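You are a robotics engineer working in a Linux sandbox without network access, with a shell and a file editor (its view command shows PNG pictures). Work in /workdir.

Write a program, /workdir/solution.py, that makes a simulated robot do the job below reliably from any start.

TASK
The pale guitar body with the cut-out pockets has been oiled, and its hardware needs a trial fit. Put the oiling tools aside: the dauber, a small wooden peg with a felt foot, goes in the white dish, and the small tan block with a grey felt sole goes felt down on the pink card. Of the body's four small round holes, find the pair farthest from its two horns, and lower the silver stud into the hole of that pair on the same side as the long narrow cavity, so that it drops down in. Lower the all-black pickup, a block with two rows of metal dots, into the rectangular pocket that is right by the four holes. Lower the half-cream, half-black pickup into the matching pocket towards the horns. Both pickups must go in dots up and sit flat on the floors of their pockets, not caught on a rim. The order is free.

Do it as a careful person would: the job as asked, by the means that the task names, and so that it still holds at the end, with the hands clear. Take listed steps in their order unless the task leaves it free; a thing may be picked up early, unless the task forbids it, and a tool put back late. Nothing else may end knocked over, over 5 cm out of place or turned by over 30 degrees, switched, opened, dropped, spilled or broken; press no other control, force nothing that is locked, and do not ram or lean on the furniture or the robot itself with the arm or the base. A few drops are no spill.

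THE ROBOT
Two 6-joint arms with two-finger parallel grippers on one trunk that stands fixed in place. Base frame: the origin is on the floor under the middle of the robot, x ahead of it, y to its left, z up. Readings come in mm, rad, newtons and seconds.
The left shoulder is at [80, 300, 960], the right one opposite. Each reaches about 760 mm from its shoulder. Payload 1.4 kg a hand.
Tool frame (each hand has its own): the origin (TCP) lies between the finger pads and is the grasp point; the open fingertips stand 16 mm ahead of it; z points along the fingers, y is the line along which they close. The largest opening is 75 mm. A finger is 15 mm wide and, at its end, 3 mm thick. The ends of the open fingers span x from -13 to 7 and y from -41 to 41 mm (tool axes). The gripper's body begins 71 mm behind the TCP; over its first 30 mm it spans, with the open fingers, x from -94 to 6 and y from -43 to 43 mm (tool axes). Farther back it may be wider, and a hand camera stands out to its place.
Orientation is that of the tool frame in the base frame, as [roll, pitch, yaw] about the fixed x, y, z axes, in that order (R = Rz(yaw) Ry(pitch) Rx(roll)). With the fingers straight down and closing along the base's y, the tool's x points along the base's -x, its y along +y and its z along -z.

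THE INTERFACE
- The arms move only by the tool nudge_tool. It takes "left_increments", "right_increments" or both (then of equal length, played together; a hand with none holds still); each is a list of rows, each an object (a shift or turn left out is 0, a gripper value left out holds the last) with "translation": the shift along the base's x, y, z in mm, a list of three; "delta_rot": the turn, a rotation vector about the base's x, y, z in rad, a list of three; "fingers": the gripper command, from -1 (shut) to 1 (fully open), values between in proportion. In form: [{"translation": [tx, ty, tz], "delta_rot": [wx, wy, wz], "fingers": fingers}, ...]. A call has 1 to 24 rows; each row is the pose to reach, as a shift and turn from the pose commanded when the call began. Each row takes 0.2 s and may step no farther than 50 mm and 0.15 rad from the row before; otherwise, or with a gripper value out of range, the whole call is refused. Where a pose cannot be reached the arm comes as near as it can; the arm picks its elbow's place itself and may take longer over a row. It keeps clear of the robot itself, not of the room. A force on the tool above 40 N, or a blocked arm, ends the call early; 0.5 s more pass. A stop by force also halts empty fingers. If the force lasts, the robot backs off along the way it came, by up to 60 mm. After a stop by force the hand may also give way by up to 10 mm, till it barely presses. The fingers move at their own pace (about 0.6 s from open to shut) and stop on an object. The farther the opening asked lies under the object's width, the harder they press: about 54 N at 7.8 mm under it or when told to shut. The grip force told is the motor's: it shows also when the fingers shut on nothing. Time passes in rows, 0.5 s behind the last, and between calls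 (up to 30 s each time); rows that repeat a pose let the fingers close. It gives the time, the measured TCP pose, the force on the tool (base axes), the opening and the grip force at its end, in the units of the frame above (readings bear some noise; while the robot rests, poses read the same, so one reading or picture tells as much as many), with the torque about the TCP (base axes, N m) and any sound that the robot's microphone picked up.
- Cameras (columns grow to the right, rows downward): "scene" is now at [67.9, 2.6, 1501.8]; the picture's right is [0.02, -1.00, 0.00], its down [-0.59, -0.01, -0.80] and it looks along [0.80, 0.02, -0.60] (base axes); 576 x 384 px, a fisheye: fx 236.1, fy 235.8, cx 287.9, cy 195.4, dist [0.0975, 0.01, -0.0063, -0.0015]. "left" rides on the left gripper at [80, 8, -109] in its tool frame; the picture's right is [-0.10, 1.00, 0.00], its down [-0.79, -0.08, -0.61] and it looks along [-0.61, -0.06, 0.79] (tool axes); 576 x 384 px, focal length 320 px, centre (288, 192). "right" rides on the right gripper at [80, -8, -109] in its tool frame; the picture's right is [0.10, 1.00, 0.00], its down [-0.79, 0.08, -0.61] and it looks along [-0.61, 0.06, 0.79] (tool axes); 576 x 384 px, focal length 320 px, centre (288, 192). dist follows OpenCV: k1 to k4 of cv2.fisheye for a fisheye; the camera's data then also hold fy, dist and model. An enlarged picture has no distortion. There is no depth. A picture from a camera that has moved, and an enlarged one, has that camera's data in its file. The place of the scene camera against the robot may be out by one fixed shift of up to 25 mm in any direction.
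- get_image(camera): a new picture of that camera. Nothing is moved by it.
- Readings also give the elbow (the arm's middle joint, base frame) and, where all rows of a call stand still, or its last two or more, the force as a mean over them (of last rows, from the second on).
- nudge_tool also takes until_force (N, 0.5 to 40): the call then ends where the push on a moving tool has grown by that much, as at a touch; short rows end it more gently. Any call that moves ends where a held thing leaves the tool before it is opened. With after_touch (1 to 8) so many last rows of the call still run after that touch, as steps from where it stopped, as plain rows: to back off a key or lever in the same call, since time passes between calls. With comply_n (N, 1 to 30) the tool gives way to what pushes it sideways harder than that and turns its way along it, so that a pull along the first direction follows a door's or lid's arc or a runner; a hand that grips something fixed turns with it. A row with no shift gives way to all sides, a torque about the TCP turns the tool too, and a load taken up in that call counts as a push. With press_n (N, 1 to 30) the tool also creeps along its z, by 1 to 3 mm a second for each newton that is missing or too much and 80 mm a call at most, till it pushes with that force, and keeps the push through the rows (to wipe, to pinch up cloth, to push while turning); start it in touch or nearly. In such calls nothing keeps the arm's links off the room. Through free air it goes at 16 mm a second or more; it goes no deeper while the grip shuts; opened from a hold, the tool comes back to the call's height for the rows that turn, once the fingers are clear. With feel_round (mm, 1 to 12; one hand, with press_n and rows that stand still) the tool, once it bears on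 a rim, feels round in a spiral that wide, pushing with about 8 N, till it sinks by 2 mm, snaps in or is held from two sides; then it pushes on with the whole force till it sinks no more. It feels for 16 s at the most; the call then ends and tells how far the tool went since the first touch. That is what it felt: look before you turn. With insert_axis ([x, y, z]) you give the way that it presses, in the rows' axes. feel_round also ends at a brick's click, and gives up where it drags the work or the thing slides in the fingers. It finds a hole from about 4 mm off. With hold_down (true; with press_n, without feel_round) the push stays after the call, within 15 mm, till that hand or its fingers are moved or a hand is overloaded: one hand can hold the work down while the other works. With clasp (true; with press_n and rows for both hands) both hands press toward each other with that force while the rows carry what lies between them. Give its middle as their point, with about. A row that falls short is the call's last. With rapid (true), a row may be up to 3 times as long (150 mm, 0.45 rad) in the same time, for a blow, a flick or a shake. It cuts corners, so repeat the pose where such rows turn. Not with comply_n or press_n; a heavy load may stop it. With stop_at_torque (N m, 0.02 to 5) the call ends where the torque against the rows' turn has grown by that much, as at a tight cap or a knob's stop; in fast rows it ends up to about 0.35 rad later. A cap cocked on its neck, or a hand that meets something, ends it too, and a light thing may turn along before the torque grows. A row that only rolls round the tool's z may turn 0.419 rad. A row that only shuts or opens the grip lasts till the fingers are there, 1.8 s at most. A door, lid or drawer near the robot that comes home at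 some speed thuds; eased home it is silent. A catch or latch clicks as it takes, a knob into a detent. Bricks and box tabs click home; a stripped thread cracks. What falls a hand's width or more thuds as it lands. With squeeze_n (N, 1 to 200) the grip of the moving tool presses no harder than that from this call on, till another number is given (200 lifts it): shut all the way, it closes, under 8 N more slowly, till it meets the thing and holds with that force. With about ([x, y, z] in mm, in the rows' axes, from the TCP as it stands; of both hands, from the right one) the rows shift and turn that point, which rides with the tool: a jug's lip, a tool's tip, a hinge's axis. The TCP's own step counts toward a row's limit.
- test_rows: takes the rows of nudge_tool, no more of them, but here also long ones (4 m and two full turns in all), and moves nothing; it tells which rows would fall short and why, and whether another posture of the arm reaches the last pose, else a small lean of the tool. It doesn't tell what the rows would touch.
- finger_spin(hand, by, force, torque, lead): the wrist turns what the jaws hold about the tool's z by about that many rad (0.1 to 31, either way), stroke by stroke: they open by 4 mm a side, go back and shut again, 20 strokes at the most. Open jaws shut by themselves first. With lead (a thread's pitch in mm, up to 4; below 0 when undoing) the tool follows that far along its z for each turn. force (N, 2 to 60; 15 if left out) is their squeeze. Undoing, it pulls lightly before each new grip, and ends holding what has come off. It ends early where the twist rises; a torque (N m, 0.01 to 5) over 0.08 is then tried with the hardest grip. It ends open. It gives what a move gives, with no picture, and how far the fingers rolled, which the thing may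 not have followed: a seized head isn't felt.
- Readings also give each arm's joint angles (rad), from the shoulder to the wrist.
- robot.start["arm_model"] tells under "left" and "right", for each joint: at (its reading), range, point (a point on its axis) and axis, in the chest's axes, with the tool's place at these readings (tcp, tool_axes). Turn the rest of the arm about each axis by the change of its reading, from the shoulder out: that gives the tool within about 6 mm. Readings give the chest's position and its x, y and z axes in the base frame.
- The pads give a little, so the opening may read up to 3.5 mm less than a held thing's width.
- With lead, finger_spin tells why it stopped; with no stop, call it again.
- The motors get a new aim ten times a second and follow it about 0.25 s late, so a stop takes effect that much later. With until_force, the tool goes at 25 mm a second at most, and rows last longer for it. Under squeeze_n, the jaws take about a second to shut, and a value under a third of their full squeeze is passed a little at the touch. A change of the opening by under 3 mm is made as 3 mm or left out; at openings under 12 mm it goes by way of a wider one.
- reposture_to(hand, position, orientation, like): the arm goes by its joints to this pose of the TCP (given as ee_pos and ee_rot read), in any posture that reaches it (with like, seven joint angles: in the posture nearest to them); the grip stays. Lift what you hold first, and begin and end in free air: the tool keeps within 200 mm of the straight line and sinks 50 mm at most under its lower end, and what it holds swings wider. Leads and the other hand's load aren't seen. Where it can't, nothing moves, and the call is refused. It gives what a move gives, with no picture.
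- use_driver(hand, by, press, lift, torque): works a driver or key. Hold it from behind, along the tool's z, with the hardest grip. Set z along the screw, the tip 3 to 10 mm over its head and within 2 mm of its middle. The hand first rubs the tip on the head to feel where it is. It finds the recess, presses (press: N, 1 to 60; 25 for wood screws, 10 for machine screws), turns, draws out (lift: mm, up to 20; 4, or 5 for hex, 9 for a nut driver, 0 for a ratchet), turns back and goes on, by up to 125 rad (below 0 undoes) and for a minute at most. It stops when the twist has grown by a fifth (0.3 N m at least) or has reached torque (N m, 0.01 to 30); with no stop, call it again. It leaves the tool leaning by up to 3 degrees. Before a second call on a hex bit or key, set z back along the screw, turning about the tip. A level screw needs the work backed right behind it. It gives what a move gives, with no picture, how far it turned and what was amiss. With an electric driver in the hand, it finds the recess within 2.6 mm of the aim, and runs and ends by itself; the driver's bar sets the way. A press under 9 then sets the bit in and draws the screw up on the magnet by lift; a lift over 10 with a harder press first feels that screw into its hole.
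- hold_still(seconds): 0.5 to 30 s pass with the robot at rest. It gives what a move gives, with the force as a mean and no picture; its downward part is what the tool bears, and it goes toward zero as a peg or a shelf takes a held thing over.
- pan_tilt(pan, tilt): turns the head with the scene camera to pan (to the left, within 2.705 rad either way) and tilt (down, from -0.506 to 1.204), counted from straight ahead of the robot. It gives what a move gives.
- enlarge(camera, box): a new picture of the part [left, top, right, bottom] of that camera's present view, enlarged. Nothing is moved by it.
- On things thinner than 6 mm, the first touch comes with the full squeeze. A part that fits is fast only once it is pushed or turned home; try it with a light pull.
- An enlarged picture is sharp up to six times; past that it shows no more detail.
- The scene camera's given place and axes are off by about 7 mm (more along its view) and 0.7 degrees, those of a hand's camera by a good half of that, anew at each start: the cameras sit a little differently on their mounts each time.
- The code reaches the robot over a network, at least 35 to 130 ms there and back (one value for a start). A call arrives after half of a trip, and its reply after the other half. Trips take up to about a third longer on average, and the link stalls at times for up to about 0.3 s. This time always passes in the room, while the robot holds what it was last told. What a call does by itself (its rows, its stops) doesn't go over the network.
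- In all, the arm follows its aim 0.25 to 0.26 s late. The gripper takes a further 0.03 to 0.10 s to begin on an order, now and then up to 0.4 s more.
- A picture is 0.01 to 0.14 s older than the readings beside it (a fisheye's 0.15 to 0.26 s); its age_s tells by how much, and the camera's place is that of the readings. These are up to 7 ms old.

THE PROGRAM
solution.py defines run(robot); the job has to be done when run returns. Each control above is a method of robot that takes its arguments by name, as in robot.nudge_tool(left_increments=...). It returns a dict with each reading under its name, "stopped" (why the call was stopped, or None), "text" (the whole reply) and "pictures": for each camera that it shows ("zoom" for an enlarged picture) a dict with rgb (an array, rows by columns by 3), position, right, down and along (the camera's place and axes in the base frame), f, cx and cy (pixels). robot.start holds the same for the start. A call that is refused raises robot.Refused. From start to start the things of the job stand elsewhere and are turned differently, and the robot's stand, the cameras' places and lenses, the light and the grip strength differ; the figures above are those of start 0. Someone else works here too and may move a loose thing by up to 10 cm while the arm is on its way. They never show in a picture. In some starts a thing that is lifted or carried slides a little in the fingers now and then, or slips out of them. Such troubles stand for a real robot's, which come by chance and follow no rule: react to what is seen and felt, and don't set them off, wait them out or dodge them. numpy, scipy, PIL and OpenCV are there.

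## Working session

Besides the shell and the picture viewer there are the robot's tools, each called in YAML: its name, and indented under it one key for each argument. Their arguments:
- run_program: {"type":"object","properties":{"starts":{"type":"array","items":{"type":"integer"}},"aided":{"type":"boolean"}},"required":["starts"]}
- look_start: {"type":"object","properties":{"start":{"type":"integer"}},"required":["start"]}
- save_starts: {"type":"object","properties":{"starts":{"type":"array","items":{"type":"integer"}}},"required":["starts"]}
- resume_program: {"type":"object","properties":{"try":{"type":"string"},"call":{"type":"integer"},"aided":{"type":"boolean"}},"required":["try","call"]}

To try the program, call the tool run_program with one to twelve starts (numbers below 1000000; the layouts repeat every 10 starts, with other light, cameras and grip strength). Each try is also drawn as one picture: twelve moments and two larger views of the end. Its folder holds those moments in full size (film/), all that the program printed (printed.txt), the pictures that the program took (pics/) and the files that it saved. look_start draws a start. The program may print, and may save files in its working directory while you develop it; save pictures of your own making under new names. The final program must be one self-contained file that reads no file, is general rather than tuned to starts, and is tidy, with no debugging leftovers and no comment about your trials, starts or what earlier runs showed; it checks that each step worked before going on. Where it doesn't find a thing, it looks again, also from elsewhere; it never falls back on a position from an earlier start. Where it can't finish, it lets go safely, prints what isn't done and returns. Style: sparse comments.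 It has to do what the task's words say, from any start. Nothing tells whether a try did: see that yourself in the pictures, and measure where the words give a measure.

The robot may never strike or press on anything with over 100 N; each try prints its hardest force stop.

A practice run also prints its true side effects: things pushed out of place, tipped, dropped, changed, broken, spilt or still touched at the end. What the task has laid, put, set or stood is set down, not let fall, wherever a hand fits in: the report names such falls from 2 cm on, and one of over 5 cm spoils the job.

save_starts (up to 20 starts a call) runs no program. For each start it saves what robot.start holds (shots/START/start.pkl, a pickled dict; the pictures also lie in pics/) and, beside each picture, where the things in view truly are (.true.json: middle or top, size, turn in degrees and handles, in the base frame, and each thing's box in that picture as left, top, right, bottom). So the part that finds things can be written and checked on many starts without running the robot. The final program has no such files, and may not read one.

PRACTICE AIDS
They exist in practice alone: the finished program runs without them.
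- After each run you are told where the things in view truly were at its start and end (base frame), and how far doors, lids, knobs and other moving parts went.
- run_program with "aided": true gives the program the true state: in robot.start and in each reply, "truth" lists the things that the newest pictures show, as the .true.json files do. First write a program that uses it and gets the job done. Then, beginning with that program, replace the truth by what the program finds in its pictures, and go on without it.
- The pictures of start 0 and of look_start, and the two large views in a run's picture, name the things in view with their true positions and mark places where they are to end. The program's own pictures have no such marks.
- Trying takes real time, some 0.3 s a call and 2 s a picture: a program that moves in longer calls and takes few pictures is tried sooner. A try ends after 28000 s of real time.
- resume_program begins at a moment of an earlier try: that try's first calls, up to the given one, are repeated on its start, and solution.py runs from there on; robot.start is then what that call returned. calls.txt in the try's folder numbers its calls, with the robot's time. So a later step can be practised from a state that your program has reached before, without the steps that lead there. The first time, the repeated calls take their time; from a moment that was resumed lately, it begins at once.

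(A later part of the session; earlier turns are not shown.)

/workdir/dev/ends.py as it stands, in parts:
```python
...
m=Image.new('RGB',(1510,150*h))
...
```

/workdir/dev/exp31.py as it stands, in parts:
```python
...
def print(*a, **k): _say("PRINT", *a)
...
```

run_program:
  starts: [139,141,142,143,144,145,146,147,148,149,150]
  aided: false

```text
start 139: the program ran to its end; ended at 464 s after 381 calls; force stops 0; side effects: none; picture: runs/080_start139/film.png
truly, at the start (base frame, mm): lower tailpiece hole top [522.0, 28.0, 916.0], turned -15.0 degrees; felt oil dauber middle [564.0, -163.0, 943.0], turned -90.0 degrees; white oil dish middle [547.0, -370.0, 918.0], turned -52.0 degrees; felt waxing block middle [530.0, 140.0, 958.0], turned -90.0 degrees; build card middle [447.0, 485.0, 901.0], turned -134.0 degrees; black pickup middle [469.0, 287.0, 910.0], turned -159.0 degrees; bridge pickup pocket top [563.0, -55.0, 924.0], turned -90.0 degrees; cream striped pickup middle [460.0, -270.0, 910.0], turned -90.0 degrees; neck pickup pocket top [564.0, -153.0, 924.0], turned -90.0 degrees; tool drawer middle [600.0, 370.0, 740.0], slid to 0.0 (shut 0.0, open 360.0); hardware drawer middle [600.0, -410.0, 740.0], slid to 0.0 (shut 0.0, open 360.0); guitar body middle [569.0, -56.0, 921.0], turned -90.0 degrees; drilled stud holder middle [705.0, -400.0, 911.0], turned -108.0 degrees; clamp drawer middle [600.0, -20.0, 740.0], slid to 0.0 (shut 0.0, open 360.0)
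truly, at the end (base frame, mm): bridge stud middle [522.0, 28.0, 934.0], turned -60.0 degrees; lower tailpiece hole top [522.0, 28.0, 916.0], turned -15.0 degrees; felt oil dauber middle [549.0, -370.0, 936.0], turned -114.0 degrees; white oil dish middle [547.0, -370.0, 918.0], turned -52.0 degrees; felt waxing block middle [447.0, 483.0, 918.0], turned -134.0 degrees; build card middle [447.0, 485.0, 901.0], turned -134.0 degrees; black pickup middle [564.0, -57.0, 934.0], turned -89.0 degrees; bridge pickup pocket top [563.0, -55.0, 924.0], turned -90.0 degrees; cream striped pickup middle [567.0, -154.0, 934.0], turned -89.0 degrees; neck pickup pocket top [564.0, -153.0, 924.0], turned -90.0 degrees
truly, parts that move: tool drawer slides from 0 (shut) to 360 (open) mm: 0 at the start, 0 to 0 on the way, 0 at the end; hardware drawer slides from 0 (shut) to 360 (open) mm: 0 at the start, 0 to 0 on the way, 0 at the end; clamp drawer slides from 0 (shut) to 360 (open) mm: 0 at the start, 0 to 0 on the way, 0 at the end; maple board middle fret slides from 0 (shut) to 2 (open) mm: 0 at the start, 0 to 0 on the way, 0 at the end; rosewood board middle fret slides from 0 (shut) to 2 (open) mm: 0 at the start, 0 to 0 on the way, 0 at the end; bench scale tare button slides from 0 (shut) to 2 (open) mm: -0 at the start, -0 to -0 on the way, -0 at the end
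Everything is in place.

start 141: the program ran to its end; ended at 496 s after 407 calls; force stops 0; side effects: none; picture: runs/080_start141/film.png
truly, at the start (base frame, mm): lower tailpiece hole top [522.0, 28.0, 916.0], turned -15.0 degrees; felt oil dauber middle [564.0, -163.0, 943.0], turned -90.0 degrees; felt waxing block middle [530.0, 140.0, 958.0], turned -90.0 degrees; build card middle [460.0, 447.0, 901.0], turned 138.0 degrees; black pickup middle [567.0, 328.0, 910.0], turned -121.0 degrees; bridge pickup pocket top [563.0, -55.0, 924.0], turned -90.0 degrees; cream striped pickup middle [460.0, -270.0, 910.0], turned -90.0 degrees; neck pickup pocket top [564.0, -153.0, 924.0], turned -90.0 degrees; tool drawer middle [600.0, 370.0, 740.0], slid to 0.0 (shut 0.0, open 360.0); hardware drawer middle [600.0, -410.0, 740.0], slid to 0.0 (shut 0.0, open 360.0); guitar body middle [569.0, -56.0, 921.0], turned -90.0 degrees; drilled stud holder middle [705.0, -400.0, 911.0], turned -108.0 degrees; clamp drawer middle [600.0, -20.0, 740.0], slid to 0.0 (shut 0.0, open 360.0)
truly, at the end (base frame, mm): bridge stud middle [522.0, 28.0, 935.0], turned -60.0 degrees; lower tailpiece hole top [522.0, 28.0, 916.0], turned -15.0 degrees; felt oil dauber middle [501.0, -418.0, 936.0], turned -120.0 degrees; white oil dish middle [501.0, -419.0, 918.0], turned 48.0 degrees; felt waxing block middle [461.0, 447.0, 918.0], turned -42.0 degrees; build card middle [461.0, 447.0, 901.0], turned 138.0 degrees; black pickup middle [564.0, -55.0, 934.0], turned -89.0 degrees; bridge pickup pocket top [563.0, -55.0, 924.0], turned -90.0 degrees; cream striped pickup middle [566.0, -154.0, 934.0], turned -89.0 degrees; neck pickup pocket top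 [564.0, -153.0, 924.0], turned -90.0 degrees
truly, parts that move: tool drawer slides from 0 (shut) to 360 (open) mm: 0 at the start, 0 to 0 on the way, 0 at the end; hardware drawer slides from 0 (shut) to 360 (open) mm: 0 at the start, 0 to 0 on the way, 0 at the end; clamp drawer slides from 0 (shut) to 360 (open) mm: 0 at the start, 0 to 0 on the way, 0 at the end; maple board middle fret slides from 0 (shut) to 2 (open) mm: 0 at the start, 0 to 0 on the way, 0 at the end; rosewood board middle fret slides from 0 (shut) to 2 (open) mm: 0 at the start, 0 to 0 on the way, 0 at the end; bench scale tare button slides from 0 (shut) to 2 (open) mm: -0 at the start, -0 to -0 on the way, -0 at the end
the right arm was stopped: stopped in row 9 (right hand): the held thing left the tool; the commanded pose is now the measured one
the black pickup slipped out of the fingers
Everything is in place.

start 142: the program ran to its end; ended at 426 s after 333 calls; force stops 0; side effects: none; picture: runs/080_start142/film.png
truly, at the start (base frame, mm): lower tailpiece hole top [522.0, 28.0, 916.0], turned -15.0 degrees; felt oil dauber middle [564.0, -163.0, 943.0], turned -90.0 degrees; felt waxing block middle [530.0, 140.0, 958.0], turned -90.0 degrees; black pickup middle [474.0, 311.0, 910.0], turned -49.0 degrees; bridge pickup pocket top [563.0, -55.0, 924.0], turned -90.0 degrees; cream striped pickup middle [460.0, -270.0, 910.0], turned -90.0 degrees; neck pickup pocket top [564.0, -153.0, 924.0], turned -90.0 degrees; tool drawer middle [600.0, 370.0, 740.0], slid to 0.0 (shut 0.0, open 360.0); hardware drawer middle [600.0, -410.0, 740.0], slid to 0.0 (shut 0.0, open 360.0); guitar body middle [569.0, -56.0, 921.0], turned -90.0 degrees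; drilled stud holder middle [705.0, -400.0, 911.0], turned -108.0 degrees; clamp drawer middle [600.0, -20.0, 740.0], slid to 0.0 (shut 0.0, open 360.0)
truly, at the end (base frame, mm): bridge stud middle [522.0, 28.0, 935.0], turned -63.0 degrees; lower tailpiece hole top [522.0, 28.0, 916.0], turned -15.0 degrees; felt oil dauber middle [539.0, -420.0, 936.0], turned -119.0 degrees; white oil dish middle [538.0, -420.0, 918.0], turned -34.0 degrees; felt waxing block middle [542.0, 436.0, 918.0], turned -59.0 degrees; build card middle [542.0, 436.0, 901.0], turned -59.0 degrees; black pickup middle [565.0, -56.0, 934.0], turned -88.0 degrees; bridge pickup pocket top [563.0, -55.0, 924.0], turned -90.0 degrees; cream striped pickup middle [566.0, -154.0, 934.0], turned -88.0 degrees; neck pickup pocket top [564.0, -153.0, 924.0], turned -90.0 degrees; wooden mallet middle [712.0, 505.0, 930.0], turned 88.0 degrees
truly, parts that move: tool drawer slides from 0 (shut) to 360 (open) mm: 0 at the start, 0 to 0 on the way, 0 at the end; hardware drawer slides from 0 (shut) to 360 (open) mm: 0 at the start, 0 to 0 on the way, 0 at the end; clamp drawer slides from 0 (shut) to 360 (open) mm: 0 at the start, 0 to 0 on the way, 0 at the end; maple board middle fret slides from 0 (shut) to 2 (open) mm: 0 at the start, 0 to 0 on the way, 0 at the end; rosewood board middle fret slides from 0 (shut) to 2 (open) mm: 0 at the start, 0 to 0 on the way, 0 at the end; bench scale tare button slides from 0 (shut) to 2 (open) mm: -0 at the start, -0 to -0 on the way, -0 at the end
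Everything is in place.

start 143: the program ran to its end; ended at 435 s after 370 calls; force stops 0; side effects: none; picture: runs/080_start143/film.png
truly, at the start (base frame, mm): lower tailpiece hole top [572.0, 78.0, 916.0], turned -15.0 degrees; felt oil dauber middle [614.0, -113.0, 943.0], turned -90.0 degrees; white oil dish middle [636.0, -332.0, 918.0], turned 49.0 degrees; felt waxing block middle [580.0, 190.0, 958.0], turned -90.0 degrees; build card middle [488.0, 367.0, 901.0], turned -72.0 degrees; bridge pickup pocket top [613.0, -5.0, 924.0], turned -90.0 degrees; cream striped pickup middle [510.0, -220.0, 910.0], turned -90.0 degrees; neck pickup pocket top [614.0, -103.0, 924.0], turned -90.0 degrees; hardware drawer middle [650.0, -360.0, 740.0], slid to 0.0 (shut 0.0, open 360.0); tool drawer middle [650.0, 420.0, 740.0], slid to 0.0 (shut 0.0, open 360.0); guitar body middle [619.0, -6.0, 921.0], turned -90.0 degrees; drilled stud holder middle [755.0, -350.0, 911.0], turned -108.0 degrees; clamp drawer middle [650.0, 30.0, 740.0], slid to 0.0 (shut 0.0, open 360.0)
truly, at the end (base frame, mm): bridge stud middle [572.0, 78.0, 934.0], turned -63.0 degrees; lower tailpiece hole top [572.0, 78.0, 916.0], turned -15.0 degrees; felt oil dauber middle [637.0, -332.0, 936.0], turned -112.0 degrees; white oil dish middle [636.0, -332.0, 918.0], turned 49.0 degrees; felt waxing block middle [490.0, 368.0, 918.0], turned -70.0 degrees; build card middle [489.0, 367.0, 901.0], turned -72.0 degrees; black pickup middle [613.0, -6.0, 934.0], turned 92.0 degrees; bridge pickup pocket top [613.0, -5.0, 924.0], turned -90.0 degrees; cream striped pickup middle [616.0, -104.0, 934.0], turned -89.0 degrees; neck pickup pocket top [614.0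, -103.0, 924.0], turned -90.0 degrees
truly, parts that move: hardware drawer slides from 0 (shut) to 360 (open) mm: 0 at the start, 0 to 0 on the way, 0 at the end; tool drawer slides from 0 (shut) to 360 (open) mm: 0 at the start, 0 to 0 on the way, 0 at the end; clamp drawer slides from 0 (shut) to 360 (open) mm: 0 at the start, 0 to 0 on the way, 0 at the end; maple board middle fret slides from 0 (shut) to 2 (open) mm: 0 at the start, 0 to 0 on the way, 0 at the end; rosewood board middle fret slides from 0 (shut) to 2 (open) mm: 0 at the start, 0 to 0 on the way, 0 at the end; bench scale tare button slides from 0 (shut) to 2 (open) mm: -0 at the start, -0 to -0 on the way, -0 at the end
Everything is in place.

start 144: the program ran to its end; ended at 454 s after 366 calls; force stops 0; side effects: none; picture: runs/080_start144/film.png
truly, at the start (base frame, mm): lower tailpiece hole top [572.0, 78.0, 916.0], turned -15.0 degrees; felt oil dauber middle [614.0, -113.0, 943.0], turned -90.0 degrees; felt waxing block middle [580.0, 190.0, 958.0], turned -90.0 degrees; build card middle [502.0, 415.0, 901.0], turned 172.0 degrees; black pickup middle [593.0, 260.0, 910.0], turned 95.0 degrees; bridge pickup pocket top [613.0, -5.0, 924.0], turned -90.0 degrees; cream striped pickup middle [510.0, -220.0, 910.0], turned -90.0 degrees; neck pickup pocket top [614.0, -103.0, 924.0], turned -90.0 degrees; hardware drawer middle [650.0, -360.0, 740.0], slid to 0.0 (shut 0.0, open 360.0); tool drawer middle [650.0, 420.0, 740.0], slid to 0.0 (shut 0.0, open 360.0); guitar body middle [619.0, -6.0, 921.0], turned -90.0 degrees; drilled stud holder middle [755.0, -350.0, 911.0], turned -108.0 degrees; clamp drawer middle [650.0, 30.0, 740.0], slid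 to 0.0 (shut 0.0, open 360.0)
truly, at the end (base frame, mm): bridge stud middle [572.0, 78.0, 934.0], turned -63.0 degrees; lower tailpiece hole top [572.0, 78.0, 916.0], turned -15.0 degrees; felt oil dauber middle [603.0, -401.0, 936.0], turned -119.0 degrees; white oil dish middle [599.0, -400.0, 918.0], turned 128.0 degrees; felt waxing block middle [504.0, 416.0, 918.0], turned -7.0 degrees; build card middle [502.0, 415.0, 901.0], turned 173.0 degrees; black pickup middle [615.0, -6.0, 934.0], turned 92.0 degrees; bridge pickup pocket top [613.0, -5.0, 924.0], turned -90.0 degrees; cream striped pickup middle [617.0, -102.0, 934.0], turned -90.0 degrees; neck pickup pocket top [614.0, -103.0, 924.0], turned -90.0 degrees
truly, parts that move: hardware drawer slides from 0 (shut) to 360 (open) mm: 0 at the start, 0 to 0 on the way, 0 at the end; tool drawer slides from 0 (shut) to 360 (open) mm: 0 at the start, 0 to 0 on the way, 0 at the end; clamp drawer slides from 0 (shut) to 360 (open) mm: 0 at the start, 0 to 0 on the way, 0 at the end; maple board middle fret slides from 0 (shut) to 2 (open) mm: 0 at the start, 0 to 0 on the way, 0 at the end; bench scale tare button slides from 0 (shut) to 2 (open) mm: -0 at the start, -0 to -0 on the way, -0 at the end
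Everything is in place.

start 145: the program ran to its end; ended at 474 s after 381 calls; force stops 0; side effects: none; picture: runs/080_start145/film.png
truly, at the start (base frame, mm): lower tailpiece hole top [522.0, 28.0, 916.0], turned -15.0 degrees; felt oil dauber middle [564.0, -163.0, 943.0], turned -90.0 degrees; white oil dish middle [591.0, -431.0, 918.0], turned -80.0 degrees; felt waxing block middle [530.0, 140.0, 958.0], turned -90.0 degrees; build card middle [439.0, 428.0, 901.0], turned 177.0 degrees; black pickup middle [468.0, 315.0, 910.0], turned 127.0 degrees; bridge pickup pocket top [563.0, -55.0, 924.0], turned -90.0 degrees; cream striped pickup middle [460.0, -270.0, 910.0], turned -90.0 degrees; neck pickup pocket top [564.0, -153.0, 924.0], turned -90.0 degrees; tool drawer middle [600.0, 370.0, 740.0], slid to 0.0 (shut 0.0, open 360.0); hardware drawer middle [600.0, -410.0, 740.0], slid to 0.0 (shut 0.0, open 360.0); guitar body middle [569.0, -56.0, 921.0], turned -90.0 degrees; drilled stud holder middle [705.0, -400.0, 911.0], turned -108.0 degrees; clamp drawer middle [600.0, -20.0, 740.0], slid to 0.0 (shut 0.0, open 360.0)
truly, at the end (base frame, mm): bridge stud middle [522.0, 28.0, 934.0], turned -60.0 degrees; lower tailpiece hole top [522.0, 28.0, 916.0], turned -15.0 degrees; felt oil dauber middle [592.0, -432.0, 936.0], turned -119.0 degrees; white oil dish middle [591.0, -431.0, 918.0], turned -79.0 degrees; felt waxing block middle [439.0, 428.0, 918.0], turned -3.0 degrees; build card middle [439.0, 428.0, 901.0], turned 177.0 degrees; black pickup middle [565.0, -56.0, 934.0], turned 91.0 degrees; bridge pickup pocket top [563.0, -55.0, 924.0], turned -90.0 degrees; cream striped pickup middle [566.0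, -154.0, 934.0], turned -90.0 degrees; neck pickup pocket top [564.0, -153.0, 924.0], turned -90.0 degrees
truly, parts that move: tool drawer slides from 0 (shut) to 360 (open) mm: 0 at the start, 0 to 0 on the way, 0 at the end; hardware drawer slides from 0 (shut) to 360 (open) mm: 0 at the start, 0 to 0 on the way, 0 at the end; clamp drawer slides from 0 (shut) to 360 (open) mm: 0 at the start, 0 to 0 on the way, 0 at the end; maple board middle fret slides from 0 (shut) to 2 (open) mm: 0 at the start, 0 to 0 on the way, 0 at the end; bench scale tare button slides from 0 (shut) to 2 (open) mm: -0 at the start, -0 to -0 on the way, -0 at the end
Everything is in place.

start 146: the program ran to its end; ended at 433 s after 361 calls; force stops 0; side effects: none; picture: runs/080_start146/film.png
truly, at the start (base frame, mm): bridge stud middle [600.0, -300.0, 918.0], turned -90.0 degrees; lower tailpiece hole top [572.0, -22.0, 916.0], turned -15.0 degrees; felt oil dauber middle [614.0, -213.0, 943.0], turned -90.0 degrees; felt waxing block middle [580.0, 90.0, 958.0], turned -90.0 degrees; build card middle [633.0, 349.0, 901.0], turned 88.0 degrees; black pickup middle [686.0, 230.0, 910.0], turned -19.0 degrees; bridge pickup pocket top [613.0, -105.0, 924.0], turned -90.0 degrees; cream striped pickup middle [510.0, -320.0, 910.0], turned -90.0 degrees; neck pickup pocket top [614.0, -203.0, 924.0], turned -90.0 degrees; tool drawer middle [650.0, 320.0, 740.0], slid to 0.0 (shut 0.0, open 360.0); hardware drawer middle [650.0, -460.0, 740.0], slid to 0.0 (shut 0.0, open 360.0); guitar body middle [619.0, -106.0, 921.0], turned -90.0 degrees; clamp drawer middle [650.0, -70.0, 740.0], slid to 0.0 (shut 0.0, open 360.0); drilled stud holder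 middle [755.0, -450.0, 911.0], turned -108.0 degrees; wooden mallet middle [762.0, 455.0, 930.0], turned 88.0 degrees
truly, at the end (base frame, mm): lower tailpiece hole top [572.0, -22.0, 916.0], turned -15.0 degrees; felt oil dauber middle [637.0, -383.0, 936.0], turned -107.0 degrees; white oil dish middle [636.0, -383.0, 918.0], turned -77.0 degrees; felt waxing block middle [634.0, 349.0, 918.0], turned -92.0 degrees; build card middle [634.0, 349.0, 901.0], turned 88.0 degrees; black pickup middle [616.0, -105.0, 934.0], turned -90.0 degrees; bridge pickup pocket top [613.0, -105.0, 924.0], turned -90.0 degrees; cream striped pickup middle [615.0, -204.0, 934.0], turned -90.0 degrees; neck pickup pocket top [614.0, -203.0, 924.0], turned -90.0 degrees
truly, parts that move: tool drawer slides from 0 (shut) to 360 (open) mm: 0 at the start, 0 to 0 on the way, 0 at the end; hardware drawer slides from 0 (shut) to 360 (open) mm: 0 at the start, 0 to 0 on the way, 0 at the end; clamp drawer slides from 0 (shut) to 360 (open) mm: 0 at the start, 0 to 0 on the way, 0 at the end; rosewood board middle fret slides from 0 (shut) to 2 (open) mm: 0 at the start, 0 to 0 on the way, 0 at the end; bench scale tare button slides from 0 (shut) to 2 (open) mm: -0 at the start, -0 to -0 on the way, -0 at the end
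Everything is in place.

start 147: the program ran to its end; ended at 411 s after 319 calls; force stops 0; side effects: none; picture: runs/080_start147/film.png
truly, at the start (base frame, mm): lower tailpiece hole top [522.0, 28.0, 916.0], turned -15.0 degrees; felt oil dauber middle [564.0, -163.0, 943.0], turned -90.0 degrees; felt waxing block middle [530.0, 140.0, 958.0], turned -90.0 degrees; build card middle [482.0, 449.0, 901.0], turned 67.0 degrees; black pickup middle [612.0, 243.0, 910.0], turned 103.0 degrees; bridge pickup pocket top [563.0, -55.0, 924.0], turned -90.0 degrees; cream striped pickup middle [460.0, -270.0, 910.0], turned -90.0 degrees; neck pickup pocket top [564.0, -153.0, 924.0], turned -90.0 degrees; tool drawer middle [600.0, 370.0, 740.0], slid to 0.0 (shut 0.0, open 360.0); hardware drawer middle [600.0, -410.0, 740.0], slid to 0.0 (shut 0.0, open 360.0); guitar body middle [569.0, -56.0, 921.0], turned -90.0 degrees; drilled stud holder middle [705.0, -400.0, 911.0], turned -108.0 degrees; clamp drawer middle [600.0, -20.0, 740.0], slid to 0.0 (shut 0.0, open 360.0)
truly, at the end (base frame, mm): bridge stud middle [522.0, 28.0, 934.0], turned -61.0 degrees; lower tailpiece hole top [522.0, 28.0, 916.0], turned -15.0 degrees; felt oil dauber middle [499.0, -395.0, 936.0], turned -117.0 degrees; white oil dish middle [497.0, -395.0, 918.0], turned -118.0 degrees; felt waxing block middle [483.0, 449.0, 918.0], turned -113.0 degrees; build card middle [482.0, 449.0, 901.0], turned 67.0 degrees; black pickup middle [566.0, -54.0, 934.0], turned 89.0 degrees; bridge pickup pocket top [563.0, -55.0, 924.0], turned -90.0 degrees; cream striped pickup middle [568.0, -155.0, 934.0], turned -88.0 degrees; neck pickup pocket top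 [564.0, -153.0, 924.0], turned -90.0 degrees
truly, parts that move: tool drawer slides from 0 (shut) to 360 (open) mm: 0 at the start, 0 to 0 on the way, 0 at the end; hardware drawer slides from 0 (shut) to 360 (open) mm: 0 at the start, 0 to 0 on the way, 0 at the end; clamp drawer slides from 0 (shut) to 360 (open) mm: 0 at the start, 0 to 0 on the way, 0 at the end; maple board middle fret slides from 0 (shut) to 2 (open) mm: 0 at the start, 0 to 0 on the way, 0 at the end; bench scale tare button slides from 0 (shut) to 2 (open) mm: -0 at the start, -0 to -0 on the way, -0 at the end
Everything is in place.

start 148: the program ran to its end; ended at 408 s after 337 calls; force stops 0; side effects: none; picture: runs/080_start148/film.png
truly, at the start (base frame, mm): lower tailpiece hole top [522.0, 78.0, 916.0], turned -15.0 degrees; felt oil dauber middle [564.0, -113.0, 943.0], turned -90.0 degrees; white oil dish middle [584.0, -450.0, 918.0], turned 3.0 degrees; felt waxing block middle [530.0, 190.0, 958.0], turned -90.0 degrees; build card middle [447.0, 302.0, 901.0], turned 76.0 degrees; black pickup middle [559.0, 351.0, 910.0], turned 31.0 degrees; bridge pickup pocket top [563.0, -5.0, 924.0], turned -90.0 degrees; cream striped pickup middle [460.0, -220.0, 910.0], turned -90.0 degrees; neck pickup pocket top [564.0, -103.0, 924.0], turned -90.0 degrees; hardware drawer middle [600.0, -360.0, 740.0], slid to 0.0 (shut 0.0, open 360.0); tool drawer middle [600.0, 420.0, 740.0], slid to 0.0 (shut 0.0, open 360.0); guitar body middle [569.0, -6.0, 921.0], turned -90.0 degrees; drilled stud holder middle [705.0, -350.0, 911.0], turned -108.0 degrees; clamp drawer middle [600.0, 30.0, 740.0], slid to 0.0 (shut 0.0, open 360.0)
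truly, at the end (base frame, mm): bridge stud middle [522.0, 78.0, 934.0], turned -62.0 degrees; lower tailpiece hole top [522.0, 78.0, 916.0], turned -15.0 degrees; felt oil dauber middle [586.0, -450.0, 936.0], turned -126.0 degrees; white oil dish middle [584.0, -450.0, 918.0], turned 3.0 degrees; felt waxing block middle [448.0, 302.0, 918.0], turned -104.0 degrees; build card middle [447.0, 302.0, 901.0], turned 76.0 degrees; black pickup middle [566.0, -6.0, 934.0], turned 91.0 degrees; bridge pickup pocket top [563.0, -5.0, 924.0], turned -90.0 degrees; cream striped pickup middle [567.0, -104.0, 934.0], turned -88.0 degrees; neck pickup pocket top [564.0, -103.0, 924.0], turned -90.0 degrees; wooden mallet middle [712.0, 555.0, 930.0], turned 88.0 degrees
truly, parts that move: hardware drawer slides from 0 (shut) to 360 (open) mm: 0 at the start, 0 to 0 on the way, 0 at the end; tool drawer slides from 0 (shut) to 360 (open) mm: 0 at the start, 0 to 0 on the way, 0 at the end; clamp drawer slides from 0 (shut) to 360 (open) mm: 0 at the start, 0 to 0 on the way, 0 at the end; maple board middle fret slides from 0 (shut) to 2 (open) mm: 0 at the start, 0 to 0 on the way, 0 at the end; rosewood board middle fret slides from 0 (shut) to 2 (open) mm: 0 at the start, 0 to 0 on the way, 0 at the end; bench scale tare button slides from 0 (shut) to 2 (open) mm: -0 at the start, -0 to -0 on the way, -0 at the end
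the black pickup is not where it was
Everything is in place.

start 149: the program ran to its end; ended at 534 s after 436 calls; force stops 0; side effects: none; picture: runs/080_start149/film.png
truly, at the start (base frame, mm): bridge stud middle [550.0, -250.0, 918.0], turned -90.0 degrees; lower tailpiece hole top [522.0, 28.0, 916.0], turned -15.0 degrees; felt oil dauber middle [564.0, -163.0, 943.0], turned -90.0 degrees; white oil dish middle [547.0, -370.0, 918.0], turned -52.0 degrees; felt waxing block middle [530.0, 140.0, 958.0], turned -90.0 degrees; build card middle [447.0, 485.0, 901.0], turned -134.0 degrees; black pickup middle [469.0, 287.0, 910.0], turned -159.0 degrees; bridge pickup pocket top [563.0, -55.0, 924.0], turned -90.0 degrees; cream striped pickup middle [460.0, -270.0, 910.0], turned -90.0 degrees; neck pickup pocket top [564.0, -153.0, 924.0], turned -90.0 degrees; tool drawer middle [600.0, 370.0, 740.0], slid to 0.0 (shut 0.0, open 360.0); hardware drawer middle [600.0, -410.0, 740.0], slid to 0.0 (shut 0.0, open 360.0); guitar body middle [569.0, -56.0, 921.0], turned -90.0 degrees; drilled stud holder middle [705.0, -400.0, 911.0], turned -108.0 degrees; clamp drawer middle [600.0, -20.0, 740.0], slid to 0.0 (shut 0.0, open 360.0)
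truly, at the end (base frame, mm): bridge stud middle [522.0, 28.0, 934.0], turned -59.0 degrees; lower tailpiece hole top [522.0, 28.0, 916.0], turned -15.0 degrees; felt oil dauber middle [549.0, -370.0, 936.0], turned -113.0 degrees; white oil dish middle [547.0, -370.0, 918.0], turned -52.0 degrees; felt waxing block middle [446.0, 483.0, 918.0], turned -133.0 degrees; build card middle [447.0, 485.0, 901.0], turned -134.0 degrees; black pickup middle [565.0, -56.0, 934.0], turned 91.0 degrees; bridge pickup pocket top [563.0, -55.0, 924.0], turned -90.0 degrees; cream striped pickup middle [566.0, -156.0, 934.0], turned -90.0 degrees; neck pickup pocket top [564.0, -153.0, 924.0], turned -90.0 degrees
truly, parts that move: tool drawer slides from 0 (shut) to 360 (open) mm: 0 at the start, 0 to 0 on the way, 0 at the end; hardware drawer slides from 0 (shut) to 360 (open) mm: 0 at the start, 0 to 0 on the way, 0 at the end; clamp drawer slides from 0 (shut) to 360 (open) mm: 0 at the start, 0 to 0 on the way, 0 at the end; maple board middle fret slides from 0 (shut) to 2 (open) mm: 0 at the start, 0 to 0 on the way, 0 at the end; rosewood board middle fret slides from 0 (shut) to 2 (open) mm: 0 at the start, 0 to 0 on the way, 0 at the end; bench scale tare button slides from 0 (shut) to 2 (open) mm: -0 at the start, -0 to -0 on the way, -0 at the end
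the cream and black pickup is not where it was
the left arm was stopped: stopped in row 4 (left hand): the held thing left the tool; the commanded pose is now the measured one
the black pickup slipped out of the fingers
Everything is in place.

start 150: the program ran to its end; ended at 479 s after 362 calls; force stops 0; side effects: none; picture: runs/080_start150/film.png
truly, at the start (base frame, mm): lower tailpiece hole top [572.0, 28.0, 916.0], turned -15.0 degrees; felt oil dauber middle [614.0, -163.0, 943.0], turned -90.0 degrees; white oil dish middle [670.0, -356.0, 918.0], turned 178.0 degrees; felt waxing block middle [580.0, 140.0, 958.0], turned -90.0 degrees; build card middle [491.0, 444.0, 901.0], turned -108.0 degrees; black pickup middle [562.0, 267.0, 910.0], turned 22.0 degrees; bridge pickup pocket top [613.0, -55.0, 924.0], turned -90.0 degrees; cream striped pickup middle [510.0, -270.0, 910.0], turned -90.0 degrees; neck pickup pocket top [614.0, -153.0, 924.0], turned -90.0 degrees; tool drawer middle [650.0, 370.0, 740.0], slid to 0.0 (shut 0.0, open 360.0); hardware drawer middle [650.0, -410.0, 740.0], slid to 0.0 (shut 0.0, open 360.0); drilled stud holder middle [755.0, -400.0, 911.0], turned -108.0 degrees; guitar body middle [619.0, -56.0, 921.0], turned -90.0 degrees; clamp drawer middle [650.0, -20.0, 740.0], slid to 0.0 (shut 0.0, open 360.0)
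truly, at the end (base frame, mm): bridge stud middle [572.0, 28.0, 934.0], turned -63.0 degrees; lower tailpiece hole top [572.0, 28.0, 916.0], turned -15.0 degrees; felt oil dauber middle [674.0, -357.0, 936.0], turned -109.0 degrees; white oil dish middle [670.0, -356.0, 918.0], turned 178.0 degrees; felt waxing block middle [493.0, 444.0, 918.0], turned -109.0 degrees; build card middle [492.0, 444.0, 901.0], turned -108.0 degrees; black pickup middle [614.0, -57.0, 934.0], turned 92.0 degrees; bridge pickup pocket top [613.0, -55.0, 924.0], turned -90.0 degrees; cream striped pickup middle [616.0, -154.0, 934.0], turned -88.0 degrees; neck pickup pocket top [614.0, -153.0, 924.0], turned -90.0 degrees
truly, parts that move: tool drawer slides from 0 (shut) to 360 (open) mm: 0 at the start, 0 to 0 on the way, 0 at the end; hardware drawer slides from 0 (shut) to 360 (open) mm: 0 at the start, 0 to 0 on the way, 0 at the end; clamp drawer slides from 0 (shut) to 360 (open) mm: 0 at the start, 0 to 0 on the way, 0 at the end; rosewood board middle fret slides from 0 (shut) to 2 (open) mm: 0 at the start, 0 to 0 on the way, 0 at the end; bench scale tare button slides from 0 (shut) to 2 (open) mm: -0 at the start, -0 to -0 on the way, -0 at the end
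Everything is in place.
```

```bash
cd /workdir; cat dev/ends.py; python3 dev/ends.py 080; python3 -c "
from PIL import Image; print(Image.open('/workdir/m.png').size)"; cmp solution.py runs/080_start150/solution.py && echo same
```

```text
import sys,glob,json,numpy as np
from PIL import Image,ImageDraw
rows=[]
for run in sorted(sum((glob.glob('/workdir/runs/%s*'%p) for p in sys.argv[1:]),[])):
    Z=sorted(glob.glob(run+'/pics/*_zoom.json'));F=[json.load(open(f)) for f in Z]
    k=max(k for k in range(len(Z)-3) if all(F[k+i]['position'][2]>1400 and F[k+i]['f']<900 for i in range(4)))
    ims=[Image.open(f[:-5]+'.png').convert('RGB') for f in Z[k+4:k+9]]
    ims=[i.crop((i.width//2-i.height//3,i.height//6,i.width//2+i.height//3,i.height*5//6)).resize((150,150),Image.LANCZOS) for i in ims]
    row=Image.new('RGB',(750,150))
    for j,i in enumerate(ims): row.paste(i,(150*j,0))
    ImageDraw.Draw(row).text((2,2),run[-3:],fill=(255,0,0));rows.append(row)
h=(len(rows)+1)//2
m=Image.new('RGB',(1510,150*h))
for j,r in enumerate(rows): m.paste(r,(760*(j//h),150*(j%h)))
m.save('/workdir/m.png')
(1510, 900)
same
```

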